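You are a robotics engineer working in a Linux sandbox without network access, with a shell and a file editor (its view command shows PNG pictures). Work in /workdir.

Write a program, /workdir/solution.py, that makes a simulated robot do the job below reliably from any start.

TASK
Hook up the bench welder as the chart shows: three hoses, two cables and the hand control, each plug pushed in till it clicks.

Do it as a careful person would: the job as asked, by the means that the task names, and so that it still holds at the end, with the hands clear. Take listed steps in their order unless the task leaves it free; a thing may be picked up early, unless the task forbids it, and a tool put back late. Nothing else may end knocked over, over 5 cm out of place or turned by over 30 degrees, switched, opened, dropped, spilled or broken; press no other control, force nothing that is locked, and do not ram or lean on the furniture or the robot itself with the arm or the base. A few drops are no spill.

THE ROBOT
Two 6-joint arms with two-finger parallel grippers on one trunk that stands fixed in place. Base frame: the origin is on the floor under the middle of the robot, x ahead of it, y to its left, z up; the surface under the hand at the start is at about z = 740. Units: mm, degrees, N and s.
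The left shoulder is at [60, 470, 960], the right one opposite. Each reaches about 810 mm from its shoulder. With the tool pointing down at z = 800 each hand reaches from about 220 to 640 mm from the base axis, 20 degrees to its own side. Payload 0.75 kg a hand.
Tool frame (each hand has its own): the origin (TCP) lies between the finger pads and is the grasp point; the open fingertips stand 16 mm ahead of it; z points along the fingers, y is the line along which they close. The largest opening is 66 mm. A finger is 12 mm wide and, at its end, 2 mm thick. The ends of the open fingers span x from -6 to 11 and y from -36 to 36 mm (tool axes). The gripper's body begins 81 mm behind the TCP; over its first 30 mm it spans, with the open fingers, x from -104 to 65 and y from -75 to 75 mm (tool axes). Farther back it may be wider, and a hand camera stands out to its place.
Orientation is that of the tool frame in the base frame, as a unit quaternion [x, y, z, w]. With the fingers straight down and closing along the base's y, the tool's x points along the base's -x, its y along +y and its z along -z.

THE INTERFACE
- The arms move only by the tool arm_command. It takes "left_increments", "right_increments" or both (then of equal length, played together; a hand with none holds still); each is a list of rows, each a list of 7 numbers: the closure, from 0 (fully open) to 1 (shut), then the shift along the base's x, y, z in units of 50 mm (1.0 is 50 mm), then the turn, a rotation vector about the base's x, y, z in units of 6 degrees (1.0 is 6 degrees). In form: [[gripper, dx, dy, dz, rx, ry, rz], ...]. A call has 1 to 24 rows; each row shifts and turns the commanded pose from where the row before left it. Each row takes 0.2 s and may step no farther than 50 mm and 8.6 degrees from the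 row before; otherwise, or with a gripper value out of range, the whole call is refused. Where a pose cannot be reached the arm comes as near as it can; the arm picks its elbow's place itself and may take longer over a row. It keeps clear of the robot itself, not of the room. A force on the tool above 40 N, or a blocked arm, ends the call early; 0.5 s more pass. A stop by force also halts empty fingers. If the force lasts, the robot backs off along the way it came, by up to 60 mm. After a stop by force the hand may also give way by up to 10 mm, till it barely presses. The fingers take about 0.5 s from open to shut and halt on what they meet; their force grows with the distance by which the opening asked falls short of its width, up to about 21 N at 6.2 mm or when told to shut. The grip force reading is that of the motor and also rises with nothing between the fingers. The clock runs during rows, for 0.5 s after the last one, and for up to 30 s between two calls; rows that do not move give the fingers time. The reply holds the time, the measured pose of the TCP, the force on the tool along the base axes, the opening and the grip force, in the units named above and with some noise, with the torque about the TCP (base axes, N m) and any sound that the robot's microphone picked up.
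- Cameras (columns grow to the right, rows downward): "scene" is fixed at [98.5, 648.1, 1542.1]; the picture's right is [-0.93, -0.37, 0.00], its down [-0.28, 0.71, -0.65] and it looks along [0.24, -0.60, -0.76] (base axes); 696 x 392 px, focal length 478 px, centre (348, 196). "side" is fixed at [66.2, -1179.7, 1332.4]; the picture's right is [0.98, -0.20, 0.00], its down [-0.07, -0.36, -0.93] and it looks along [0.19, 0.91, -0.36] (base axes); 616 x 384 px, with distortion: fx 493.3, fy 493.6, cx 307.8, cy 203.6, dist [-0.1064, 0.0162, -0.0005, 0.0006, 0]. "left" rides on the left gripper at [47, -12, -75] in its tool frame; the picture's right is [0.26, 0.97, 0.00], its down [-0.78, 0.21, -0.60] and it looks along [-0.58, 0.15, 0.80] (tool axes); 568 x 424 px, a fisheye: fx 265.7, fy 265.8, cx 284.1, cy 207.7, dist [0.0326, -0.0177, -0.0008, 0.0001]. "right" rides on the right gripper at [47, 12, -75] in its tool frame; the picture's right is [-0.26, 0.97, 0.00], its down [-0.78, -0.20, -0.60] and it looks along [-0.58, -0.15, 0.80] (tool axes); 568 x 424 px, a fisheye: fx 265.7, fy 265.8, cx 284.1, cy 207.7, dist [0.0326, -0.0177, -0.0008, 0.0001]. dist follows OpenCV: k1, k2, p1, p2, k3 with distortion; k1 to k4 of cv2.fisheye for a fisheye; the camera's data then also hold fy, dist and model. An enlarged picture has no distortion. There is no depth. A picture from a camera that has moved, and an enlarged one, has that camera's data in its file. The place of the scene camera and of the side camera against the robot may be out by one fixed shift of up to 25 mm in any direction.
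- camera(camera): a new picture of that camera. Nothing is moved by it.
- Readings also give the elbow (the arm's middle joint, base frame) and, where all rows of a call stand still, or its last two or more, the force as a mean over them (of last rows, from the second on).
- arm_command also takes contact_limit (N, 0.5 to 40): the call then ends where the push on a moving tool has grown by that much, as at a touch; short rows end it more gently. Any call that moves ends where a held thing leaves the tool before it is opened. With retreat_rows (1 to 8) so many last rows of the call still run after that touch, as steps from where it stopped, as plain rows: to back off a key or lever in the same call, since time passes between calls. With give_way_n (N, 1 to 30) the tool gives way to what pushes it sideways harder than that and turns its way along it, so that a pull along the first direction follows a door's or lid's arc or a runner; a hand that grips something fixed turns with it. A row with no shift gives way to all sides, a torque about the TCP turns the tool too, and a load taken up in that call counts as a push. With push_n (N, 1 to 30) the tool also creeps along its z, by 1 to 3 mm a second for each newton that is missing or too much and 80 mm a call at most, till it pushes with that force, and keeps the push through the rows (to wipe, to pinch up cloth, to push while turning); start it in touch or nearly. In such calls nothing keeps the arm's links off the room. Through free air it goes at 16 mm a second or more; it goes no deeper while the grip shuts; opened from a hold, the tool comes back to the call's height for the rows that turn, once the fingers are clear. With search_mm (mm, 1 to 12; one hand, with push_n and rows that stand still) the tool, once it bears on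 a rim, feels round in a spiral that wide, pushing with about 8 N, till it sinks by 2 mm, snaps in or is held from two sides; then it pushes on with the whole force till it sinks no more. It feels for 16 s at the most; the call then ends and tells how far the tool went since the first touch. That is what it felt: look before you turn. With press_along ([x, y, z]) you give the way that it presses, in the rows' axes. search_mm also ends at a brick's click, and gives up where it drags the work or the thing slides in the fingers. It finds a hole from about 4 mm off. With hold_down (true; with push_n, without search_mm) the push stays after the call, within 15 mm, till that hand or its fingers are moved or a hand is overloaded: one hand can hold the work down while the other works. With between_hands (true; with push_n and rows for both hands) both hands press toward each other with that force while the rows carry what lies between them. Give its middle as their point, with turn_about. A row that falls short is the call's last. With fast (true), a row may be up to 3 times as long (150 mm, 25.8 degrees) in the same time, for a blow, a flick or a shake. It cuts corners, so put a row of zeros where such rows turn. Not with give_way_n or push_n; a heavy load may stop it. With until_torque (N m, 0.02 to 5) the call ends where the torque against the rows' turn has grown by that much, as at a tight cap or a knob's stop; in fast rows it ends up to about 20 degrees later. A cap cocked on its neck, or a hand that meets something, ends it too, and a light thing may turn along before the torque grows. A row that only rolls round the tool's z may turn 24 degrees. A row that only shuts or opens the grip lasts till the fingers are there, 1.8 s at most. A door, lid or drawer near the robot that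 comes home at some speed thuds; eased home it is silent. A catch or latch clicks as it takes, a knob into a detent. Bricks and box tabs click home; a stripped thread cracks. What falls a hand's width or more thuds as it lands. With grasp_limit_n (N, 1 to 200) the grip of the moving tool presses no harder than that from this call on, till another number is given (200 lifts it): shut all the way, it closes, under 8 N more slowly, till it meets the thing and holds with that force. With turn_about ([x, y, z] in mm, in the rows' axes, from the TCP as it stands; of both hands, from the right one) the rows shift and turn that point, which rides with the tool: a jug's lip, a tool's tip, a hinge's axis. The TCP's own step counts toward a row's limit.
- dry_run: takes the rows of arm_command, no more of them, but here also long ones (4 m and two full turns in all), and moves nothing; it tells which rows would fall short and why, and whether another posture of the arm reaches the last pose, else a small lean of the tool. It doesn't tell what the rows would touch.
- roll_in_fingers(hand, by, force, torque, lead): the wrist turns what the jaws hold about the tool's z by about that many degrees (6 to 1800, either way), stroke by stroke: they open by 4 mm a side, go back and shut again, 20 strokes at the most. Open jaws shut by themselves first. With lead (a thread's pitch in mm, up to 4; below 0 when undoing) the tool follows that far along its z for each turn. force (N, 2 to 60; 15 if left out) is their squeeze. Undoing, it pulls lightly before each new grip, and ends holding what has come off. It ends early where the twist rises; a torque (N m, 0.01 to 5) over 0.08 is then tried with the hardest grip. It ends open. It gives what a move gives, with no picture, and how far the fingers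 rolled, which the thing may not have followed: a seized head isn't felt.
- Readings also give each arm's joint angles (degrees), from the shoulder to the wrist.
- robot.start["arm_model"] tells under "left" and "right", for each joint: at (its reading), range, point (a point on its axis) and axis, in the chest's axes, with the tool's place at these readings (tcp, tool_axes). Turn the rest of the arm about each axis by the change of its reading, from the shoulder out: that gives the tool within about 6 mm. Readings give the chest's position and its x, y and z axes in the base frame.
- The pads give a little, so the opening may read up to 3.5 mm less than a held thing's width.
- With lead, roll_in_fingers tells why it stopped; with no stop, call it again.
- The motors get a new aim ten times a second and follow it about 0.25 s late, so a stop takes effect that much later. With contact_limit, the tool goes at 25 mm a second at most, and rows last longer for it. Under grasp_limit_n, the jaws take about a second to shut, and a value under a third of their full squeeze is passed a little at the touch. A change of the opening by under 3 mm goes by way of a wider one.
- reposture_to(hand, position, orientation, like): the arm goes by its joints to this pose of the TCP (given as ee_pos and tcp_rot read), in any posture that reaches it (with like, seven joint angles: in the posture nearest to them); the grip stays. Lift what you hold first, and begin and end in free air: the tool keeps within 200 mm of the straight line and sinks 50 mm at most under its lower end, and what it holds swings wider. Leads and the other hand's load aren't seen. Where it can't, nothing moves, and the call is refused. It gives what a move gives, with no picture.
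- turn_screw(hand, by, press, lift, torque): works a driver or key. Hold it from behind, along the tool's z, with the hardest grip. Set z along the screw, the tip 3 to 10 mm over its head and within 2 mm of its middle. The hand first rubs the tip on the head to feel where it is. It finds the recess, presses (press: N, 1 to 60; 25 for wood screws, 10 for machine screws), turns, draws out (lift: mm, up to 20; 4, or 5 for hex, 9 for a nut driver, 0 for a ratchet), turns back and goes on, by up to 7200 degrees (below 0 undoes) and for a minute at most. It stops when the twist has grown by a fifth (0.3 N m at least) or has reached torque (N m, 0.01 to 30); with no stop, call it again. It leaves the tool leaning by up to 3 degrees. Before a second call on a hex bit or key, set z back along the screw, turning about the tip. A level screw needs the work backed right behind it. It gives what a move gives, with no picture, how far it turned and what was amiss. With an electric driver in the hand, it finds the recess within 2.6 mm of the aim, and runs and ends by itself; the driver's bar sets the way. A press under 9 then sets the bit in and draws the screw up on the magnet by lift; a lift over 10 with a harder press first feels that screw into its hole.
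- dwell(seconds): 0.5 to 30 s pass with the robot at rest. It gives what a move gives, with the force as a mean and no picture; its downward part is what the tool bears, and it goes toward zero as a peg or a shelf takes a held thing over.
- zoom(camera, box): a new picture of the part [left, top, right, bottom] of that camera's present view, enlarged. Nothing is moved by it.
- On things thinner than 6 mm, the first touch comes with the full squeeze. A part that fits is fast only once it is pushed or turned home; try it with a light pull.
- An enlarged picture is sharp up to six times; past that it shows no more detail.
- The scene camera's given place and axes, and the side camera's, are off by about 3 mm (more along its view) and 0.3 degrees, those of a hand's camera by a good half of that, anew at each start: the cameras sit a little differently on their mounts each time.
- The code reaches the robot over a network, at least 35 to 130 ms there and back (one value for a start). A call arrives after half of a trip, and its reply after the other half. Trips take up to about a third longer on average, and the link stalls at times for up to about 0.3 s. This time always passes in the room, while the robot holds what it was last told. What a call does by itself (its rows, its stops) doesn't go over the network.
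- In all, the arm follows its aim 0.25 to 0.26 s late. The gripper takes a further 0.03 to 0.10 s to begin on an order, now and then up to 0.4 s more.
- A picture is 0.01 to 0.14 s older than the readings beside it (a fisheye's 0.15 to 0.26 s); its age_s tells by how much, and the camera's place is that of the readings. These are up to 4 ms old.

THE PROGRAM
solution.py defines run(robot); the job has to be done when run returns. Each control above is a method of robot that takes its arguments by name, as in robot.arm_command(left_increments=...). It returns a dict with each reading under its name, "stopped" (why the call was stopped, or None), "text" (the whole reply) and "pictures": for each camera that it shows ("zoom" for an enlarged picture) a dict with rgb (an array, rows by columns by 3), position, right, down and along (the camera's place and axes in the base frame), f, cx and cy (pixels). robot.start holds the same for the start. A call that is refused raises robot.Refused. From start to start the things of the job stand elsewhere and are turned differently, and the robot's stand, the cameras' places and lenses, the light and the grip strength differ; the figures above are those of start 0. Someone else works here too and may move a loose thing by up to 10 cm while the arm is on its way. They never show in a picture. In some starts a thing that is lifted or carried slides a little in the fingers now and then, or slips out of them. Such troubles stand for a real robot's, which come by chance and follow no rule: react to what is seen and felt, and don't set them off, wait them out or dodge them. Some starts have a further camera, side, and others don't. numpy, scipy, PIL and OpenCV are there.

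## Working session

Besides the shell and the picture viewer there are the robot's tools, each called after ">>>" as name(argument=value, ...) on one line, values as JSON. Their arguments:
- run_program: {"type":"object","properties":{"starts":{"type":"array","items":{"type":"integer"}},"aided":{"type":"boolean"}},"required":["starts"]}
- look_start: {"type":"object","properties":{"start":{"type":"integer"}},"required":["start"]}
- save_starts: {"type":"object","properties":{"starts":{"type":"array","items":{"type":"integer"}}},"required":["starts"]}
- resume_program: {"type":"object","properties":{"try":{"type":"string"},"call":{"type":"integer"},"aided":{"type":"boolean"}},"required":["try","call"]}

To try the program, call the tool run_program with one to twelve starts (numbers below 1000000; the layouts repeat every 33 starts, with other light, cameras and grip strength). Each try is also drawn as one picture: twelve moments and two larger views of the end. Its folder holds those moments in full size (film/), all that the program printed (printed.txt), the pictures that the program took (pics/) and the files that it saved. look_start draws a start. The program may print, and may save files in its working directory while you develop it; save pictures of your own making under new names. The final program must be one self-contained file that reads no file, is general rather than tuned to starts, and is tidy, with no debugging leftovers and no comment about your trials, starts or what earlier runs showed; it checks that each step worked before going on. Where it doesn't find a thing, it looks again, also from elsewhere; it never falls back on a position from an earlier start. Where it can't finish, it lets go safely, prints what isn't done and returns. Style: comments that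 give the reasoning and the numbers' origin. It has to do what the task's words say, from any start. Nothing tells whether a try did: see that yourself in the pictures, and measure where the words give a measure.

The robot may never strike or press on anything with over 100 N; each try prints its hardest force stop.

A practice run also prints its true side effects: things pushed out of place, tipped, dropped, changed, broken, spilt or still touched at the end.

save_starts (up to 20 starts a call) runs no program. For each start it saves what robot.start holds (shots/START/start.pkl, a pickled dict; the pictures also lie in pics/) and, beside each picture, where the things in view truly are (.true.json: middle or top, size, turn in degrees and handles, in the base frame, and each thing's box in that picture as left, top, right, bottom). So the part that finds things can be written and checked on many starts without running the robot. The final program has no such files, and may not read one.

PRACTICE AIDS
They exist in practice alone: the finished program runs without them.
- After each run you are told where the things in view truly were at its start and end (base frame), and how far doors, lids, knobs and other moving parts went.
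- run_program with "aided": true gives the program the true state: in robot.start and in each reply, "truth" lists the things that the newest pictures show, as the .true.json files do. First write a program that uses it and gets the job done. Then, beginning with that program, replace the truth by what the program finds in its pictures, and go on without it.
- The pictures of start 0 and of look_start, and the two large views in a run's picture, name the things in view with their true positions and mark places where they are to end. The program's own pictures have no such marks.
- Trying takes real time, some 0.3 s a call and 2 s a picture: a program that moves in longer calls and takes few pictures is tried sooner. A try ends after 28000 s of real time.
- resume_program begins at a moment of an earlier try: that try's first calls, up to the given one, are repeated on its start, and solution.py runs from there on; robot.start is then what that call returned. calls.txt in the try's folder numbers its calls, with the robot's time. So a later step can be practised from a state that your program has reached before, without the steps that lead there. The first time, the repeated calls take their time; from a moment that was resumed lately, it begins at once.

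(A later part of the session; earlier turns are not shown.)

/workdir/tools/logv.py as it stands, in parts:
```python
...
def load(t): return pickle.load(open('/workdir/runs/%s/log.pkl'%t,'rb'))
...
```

```bash
cd /workdir; ls shots | tr '\n' ' '; ls shots/0 shots/0/pics; python3 - <<'E'
import json
t=json.load(open('shots/0/pics/000_scene.true.json')) if __import__('os').path.exists('shots/0/pics/000_scene.true.json') else None
print(json.dumps(t)[:3000])
E
ls runs/034_start27 runs/034_start27/film
```

```text
0 1 10 11 12 13 14 15 16 17 18 19 2 20 21 22 23 24 25 26 27 28 29 3 30 31 32 4 5 6 7 8 9 shots/0:
pics
start.pkl

shots/0/pics:
000_left.json
000_left.png
000_left.true.json
000_right.json
000_right.png
000_right.true.json
000_scene.json
000_scene.png
000_scene.true.json
000_side.json
000_side.png
000_side.true.json
{"time_s": 0.0, "things": [{"name": "blue hose", "centre": [330.0, 251.0, 744.0], "corners": [[395.0, 198.0, 748.0], [368.0, 325.0, 748.0], [307.0, 295.0, 743.0], [333.0, 198.0, 743.0]], "top_z": 748.0, "box": [278, 254, 337, 321]}, {"name": "blue plug", "centre": [395.0, 331.0, 748.0], "size": [16.0, 16.0, 57.0], "yaw": -78.0, "tilt": 90, "foot_top_z": [740.0, 756.0], "box": [248, 307, 280, 319]}, {"name": "blue plug", "centre": [422.0, 204.0, 748.0], "size": [16.0, 16.0, 57.0], "yaw": -78.0, "tilt": 90, "foot_top_z": [740.0, 756.0], "box": [268, 248, 297, 258]}, {"name": "red hose", "centre": [271.0, 234.0, 744.0], "corners": [[389.0, 133.0, 748.0], [329.0, 378.0, 748.0], [236.0, 329.0, 743.0], [265.0, 145.0, 743.0]], "top_z": 748.0, "box": [285, 230, 379, 356]}, {"name": "red plug", "centre": [356.0, 385.0, 748.0], "size": [16.0, 16.0, 57.0], "yaw": -76.0, "tilt": 90, "foot_top_z": [740.0, 756.0], "box": [252, 342, 286, 354]}, {"name": "red plug",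 "centre": [416.0, 140.0, 748.0], "size": [16.0, 16.0, 57.0], "yaw": -76.0, "tilt": 90, "foot_top_z": [740.0, 756.0], "box": [285, 225, 313, 234]}, {"name": "green hose", "centre": [314.0, -14.0, 744.0], "corners": [[364.0, -71.0, 747.0], [366.0, 42.0, 747.0], [304.0, 32.0, 743.0], [292.0, -50.0, 743.0]], "top_z": 747.0, "box": [340, 166, 384, 210]}, {"name": "green plug", "centre": [392.0, 41.0, 747.0], "size": [15.0, 15.0, 55.0], "yaw": -91.0, "tilt": 90, "foot_top_z": [740.0, 755.0], "box": [317, 194, 341, 204]}, {"name": "green plug", "centre": [391.0, -72.0, 747.0], "size": [15.0, 15.0, 55.0], "yaw": -91.0, "tilt": 90, "foot_top_z": [740.0, 755.0], "box": [338, 159, 360, 169]}, {"name": "black cable", "centre": [239.0, -51.0, 744.0], "corners": [[341.0, -151.0, 751.0], [303.0, 77.0, 751.0], [212.0, 40.0, 744.0], [235.0, -143.0, 744.0]], "top_z": 751.0, "box": [362, 145, 392, 229]}, {"name": "black plug", "centre": [336.0, 83.0, 751.0], "size": [22.0, 22.0, 69.0], "yaw": -80.0, "tilt": 90, "foot_top_z": [740.0, 762.0], "box": [329, 213, 362, 226]}, {"name": "black plug", "centre": [374.0, -145.0, 751.0], "size": [22.0, 22.0, 69.0], "yaw": -80.0, "tilt": 90, "foot_top_z": [740.0, 762.0], "box": [352, 138, 381, 150]}, {"name": "yellow cable", "centre": [299.0, -366.0, 745.0], "corners": [[364.0, -420.0, 751.0], [328.0, -287.0, 751.0], [277.0, -312.0, 744.0], [307.0, -424.0, 744.0]], "top_z": 751.0, "box": [415, 81, 434, 109]}, {"name": "yellow plug", "centre": [360.0, -278.0, 751.0], "size": [22.0, 22.0, 69.0], "yaw": -75.0, "tilt": 90, "foot_top_z": [740.0, 762.0]}, {"name": "yellow plug", "centre": [396.0, -411.0, 751.0], "size": [22.0, 22.0, 69.0], "yaw": -75.0, "tilt": 90, "foot_top_z": [740.0, 762.0]}, {"name": "grey lead", "centre": [252.0, -236.0, 745.0], "corners":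 [[343.0, -200.0, 749.0], [343.0, -200.0, 749.0], [206.0, -268.0, 744.0], [212.0, -315.0, 752.0]], "top_z": 753.0, "box": [445, 116, 451, 135]}]}
runs/034_start27:
calls.txt
d000.jpg
d001.jpg
d002.jpg
d003.jpg
d004.jpg
d005.jpg
d006.jpg
d007.jpg
d008.jpg
d009.jpg
d010.jpg
d011.jpg
d012.jpg
d013.jpg
d014.jpg
d015.jpg
d016.jpg
d017.jpg
d018.jpg
d019.jpg
d020.jpg
d021.jpg
d022.jpg
d023.jpg
d024.jpg
d025.jpg
d026.jpg
d027.jpg
d028.jpg
d029.jpg
d030.jpg
d031.jpg
d032.jpg
d033.jpg
d034.jpg
d035.jpg
d036.jpg
d037.jpg
d038.jpg
d039.jpg
d040.jpg
d041.jpg
d042.jpg
d043.jpg
d044.jpg
d045.jpg
d046.jpg
d047.jpg
d048.jpg
d049.jpg
d050.jpg
d051.jpg
d052.jpg
d053.jpg
d054.jpg
d055.jpg
d056.jpg
d057.jpg
d058.jpg
d059.jpg
d060.jpg
d061.jpg
d062.jpg
d063.jpg
d064.jpg
d065.jpg
d066.jpg
d067.jpg
d068.jpg
d069.jpg
d070.jpg
d071.jpg
d072.jpg
d073.jpg
d074.jpg
d075.jpg
d076.jpg
d077.jpg
d078.jpg
d079.jpg
d080.jpg
d081.jpg
d082.jpg
d083.jpg
d084.jpg
d085.jpg
d086.jpg
d087.jpg
d088.jpg
d089.jpg
d090.jpg
d091.jpg
d092.jpg
d093.jpg
d094.jpg
d095.jpg
d096.jpg
d097.jpg
d098.jpg
d099.jpg
d100.jpg
film
film.png
log.pkl
pics
printed.txt
solution.py
trace.txt

runs/034_start27/film:
00_0s.png
01_38s.png
02_67s.png
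03_104s.png
04_149s.png
05_187s.png
06_265s.png
07_330s.png
08_463s.png
09_638s.png
10_709s.png
11_800s.png
```

```bash
cd /workdir; python3 - <<'E'
import json,glob,collections
c=collections.Counter()
for s in range(33):
    for f in glob.glob(f'shots/{s}/pics/*.true.json'):
        for t in json.load(open(f))['things']: c[t['name']]+=1
print(c)
for f in glob.glob('shots/0/pics/*.true.json'):
    for t in json.load(open(f))['things']:
        if 'chart' in t['name']: print(f,t)
E
```

```text
Counter({'blue plug': 264, 'red plug': 264, 'green plug': 264, 'black plug': 264, 'yellow plug': 264, 'blue hose': 132, 'red hose': 132, 'green hose': 132, 'black cable': 132, 'yellow cable': 132, 'grey lead': 132})
```

View /workdir/shots/0/pics/000_scene.png

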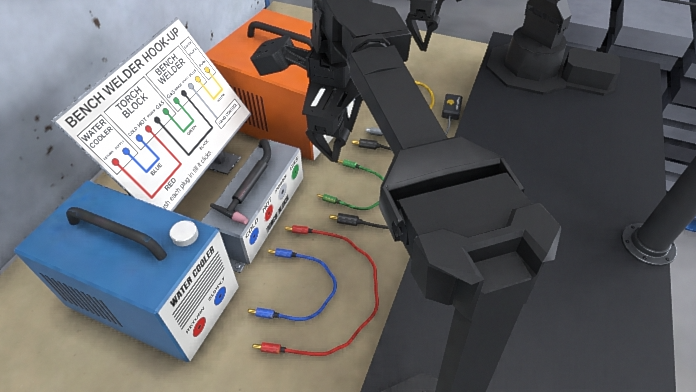

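```bash
cd /workdir; python3 - <<'E'
import cv2,numpy as np
tiles=[]
for s in range(33):
    im=cv2.imread(f'shots/{s}/pics/000_scene.png')
    g=im.min(2).astype(np.float32)
    m=(g>np.percentile(g,93)).astype(np.uint8)
    m=cv2.morphologyEx(m,cv2.MORPH_CLOSE,np.ones((5,5),np.uint8))
    n,l,st,c=cv2.connectedComponentsWithStats(m)
    k=1+np.argmax(st[1:,4]); cx,cy=c[k]
    M=cv2.getRotationMatrix2D((cx,cy),-38,1.75); M[:,2]+=[166-cx,140-cy]
    t=cv2.warpAffine(im,M,(332,280),flags=cv2.INTER_CUBIC)
    cv2.putText(t,str(s),(3,20),0,0.7,(0,0,255),2); tiles.append(t)
tiles+= [tiles[0]*0]*3
cv2.imwrite('v/a.png',np.vstack([np.hstack(tiles[i:i+6]) for i in range(0,18,6)]))
cv2.imwrite('v/b.png',np.vstack([np.hstack(tiles[i:i+6]) for i in range(18,36,6)]))
E
```

```text
(no output)
```

View /workdir/v/a.png

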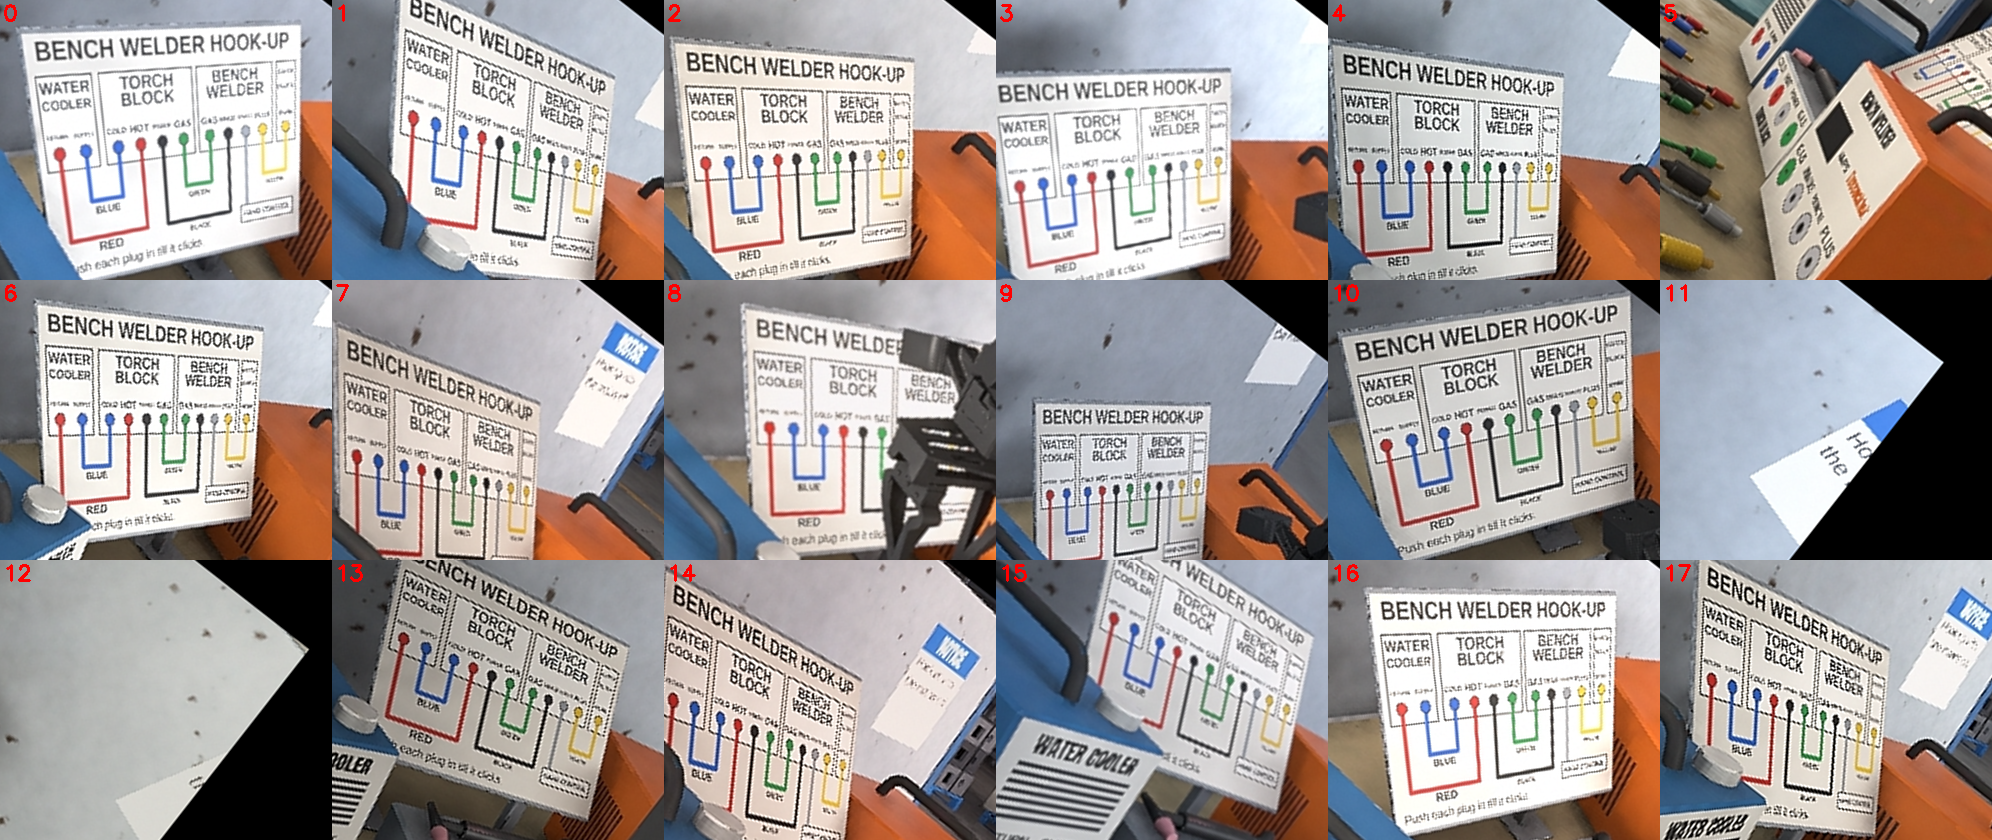

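View /workdir/v/b.png

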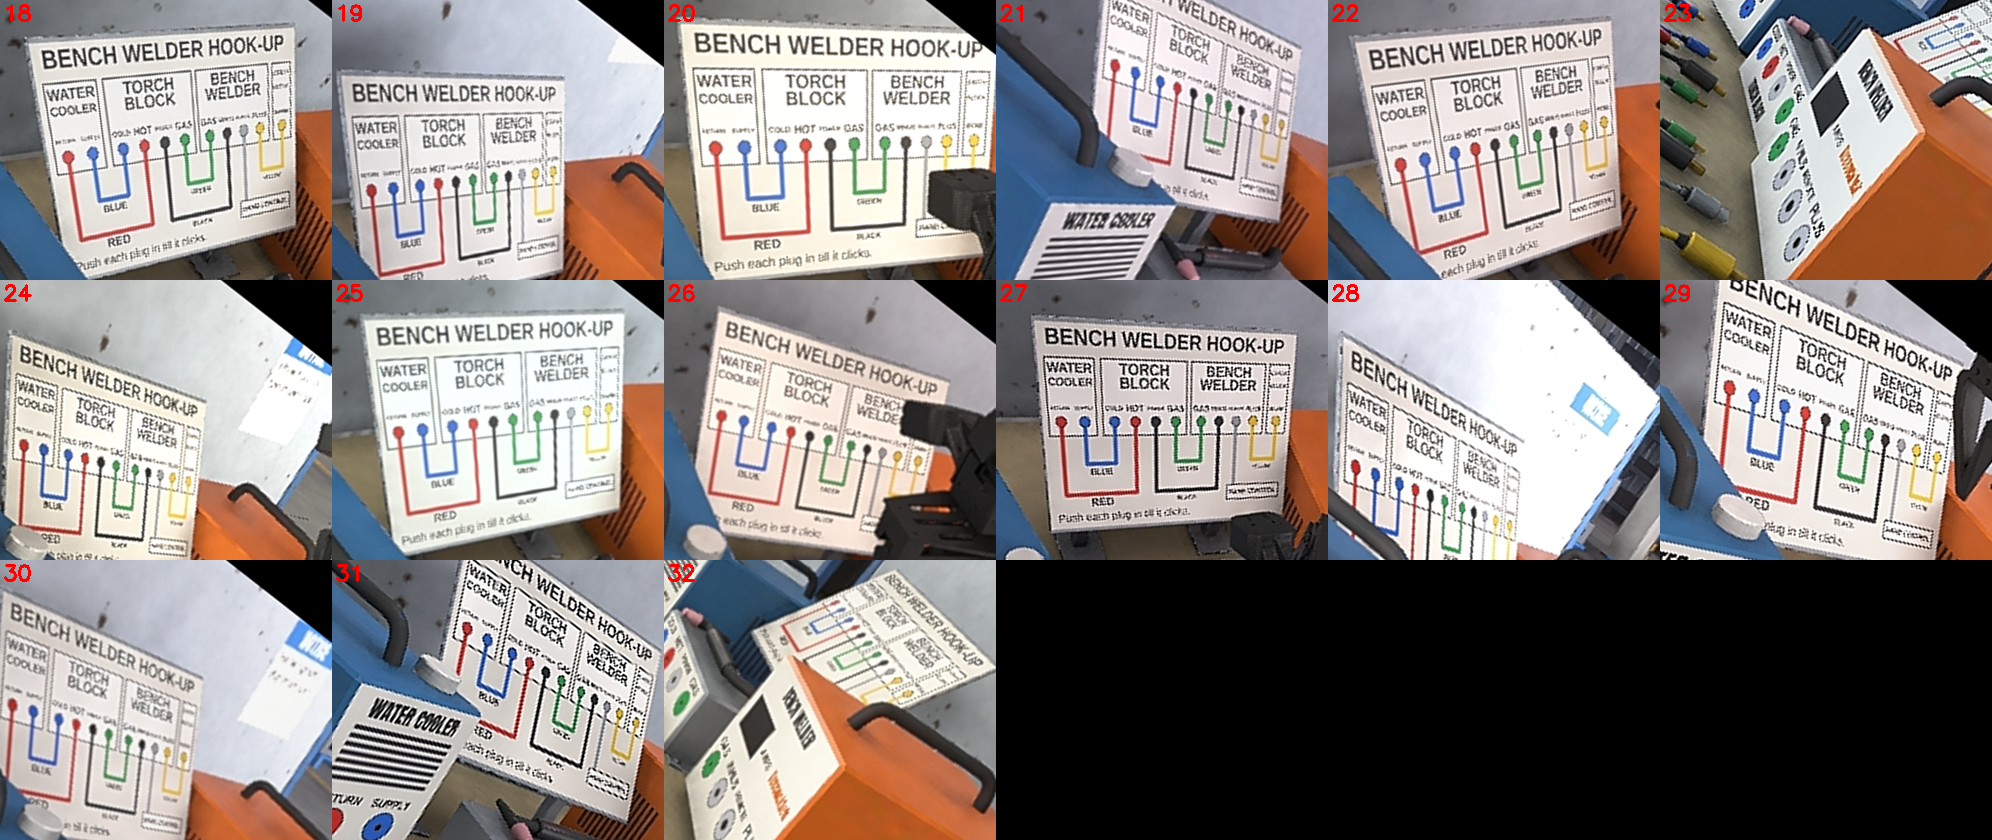

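```bash
cd /workdir; python3 - <<'E'
import cv2,numpy as np
t=[cv2.resize(cv2.imread(f'shots/{s}/pics/000_scene.png'),(900,510),interpolation=cv2.INTER_CUBIC) for s in (5,11,12,23)]
cv2.imwrite('v/a.png',np.vstack([np.hstack(t[:2]),np.hstack(t[2:])]))
E
cp -r src src_034; cat src/[a-w]_*.py | grep -v '#DEV' | awk 'length>120{print NR": "length": "$0}'
```

```text
244: 122:         places = np.array([[p + r @ point for p, r in (forward(self.hand, goal + self.offset + k * step) for k in (0, 1))]
467: 125:         if np.abs(off_ellipse(hole, contour[:, 0])).max() > 0.9 + 0.04 * size[0] or not dark[int(middle[1]), int(middle[0])]:
852: 121:             return sample(image, view.project(middles + (s + np.reshape(shift, (-1, 1, 1))) * axis + t * across)).mean(1)
879: 121:             # Any blot may pass for a plug seen end on.  So a doubtful one must be seen 12 degrees aslant, with its lead.
989: 124:         return self.arm.joints_for(self.hole + self.axes @ place, self.hold.axes_for(self.socket, self.roll), self.hold.tip)
1032: 128:             sideways -= 3.0 * (off - np.clip(off, -0.8, 0.8))       # 3 N for each mm that the hand strays beyond the pin's play
1099: 121:         self.leads = {colour: [End(colour, self.bench.socket(*names)) for names in sockets] for colour, sockets in CHART}
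1178: 123:                     cost = self.cost(arm, place, axes, FULL_OPENING) + abs(swing) + pitch + 0.2 * SENSE[arm.hand] * spot[1]
1194: 122:         spots = [e.socket.place - 100 * e.socket.inward if e.seen is None else e.seen - 30 * socket.inward for e in loose]
1195: 126:         spots += [socket.place + rot_z(yaw) @ [-back, aside, 0] for aside in (0, 120, -120, 240, -240) for back in (200, 100)]
1232: 122:                 on_top, covered = (np.sum((back < 180) & (np.abs(aside) < 8 + 0.3 * back)) > 4 for points in (over, under)
1239: 123:         """Looks at the end's socket and notes whether it is done.  Returns the pose of a plug that is only part way in."""
1243: 145:         arm = self.use(min(HANDS, key=lambda hand: self.cost(self.arms[hand], place, axes, WIDE_OPEN) + 25 * (self.arms[hand] is not self.busy)))
1248: 122:         empty = any(np.linalg.norm(view.place + view.axes @ ring.middle - socket.place) < 15 for ring in find_rings(view))
1250: 131:         front, axis, support = max((fit_plug(view, shape, hole - out * socket.inward, socket.inward, [3, 0.7, 1, 1.5, 1 + out / 3])
1266: 137:         return min((max(self.cost(arm, socket.place + depth * socket.inward - axes_for(roll) @ tip, axes_for(roll), 2 * end.shape.radius)
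1278: 143:                 cost = max(self.cost(arm, place, axes, 2 * end.shape.radius + 20), self.cost(arm, place + 35 * UP - 6 * axis, axes, WIDE_OPEN))
```

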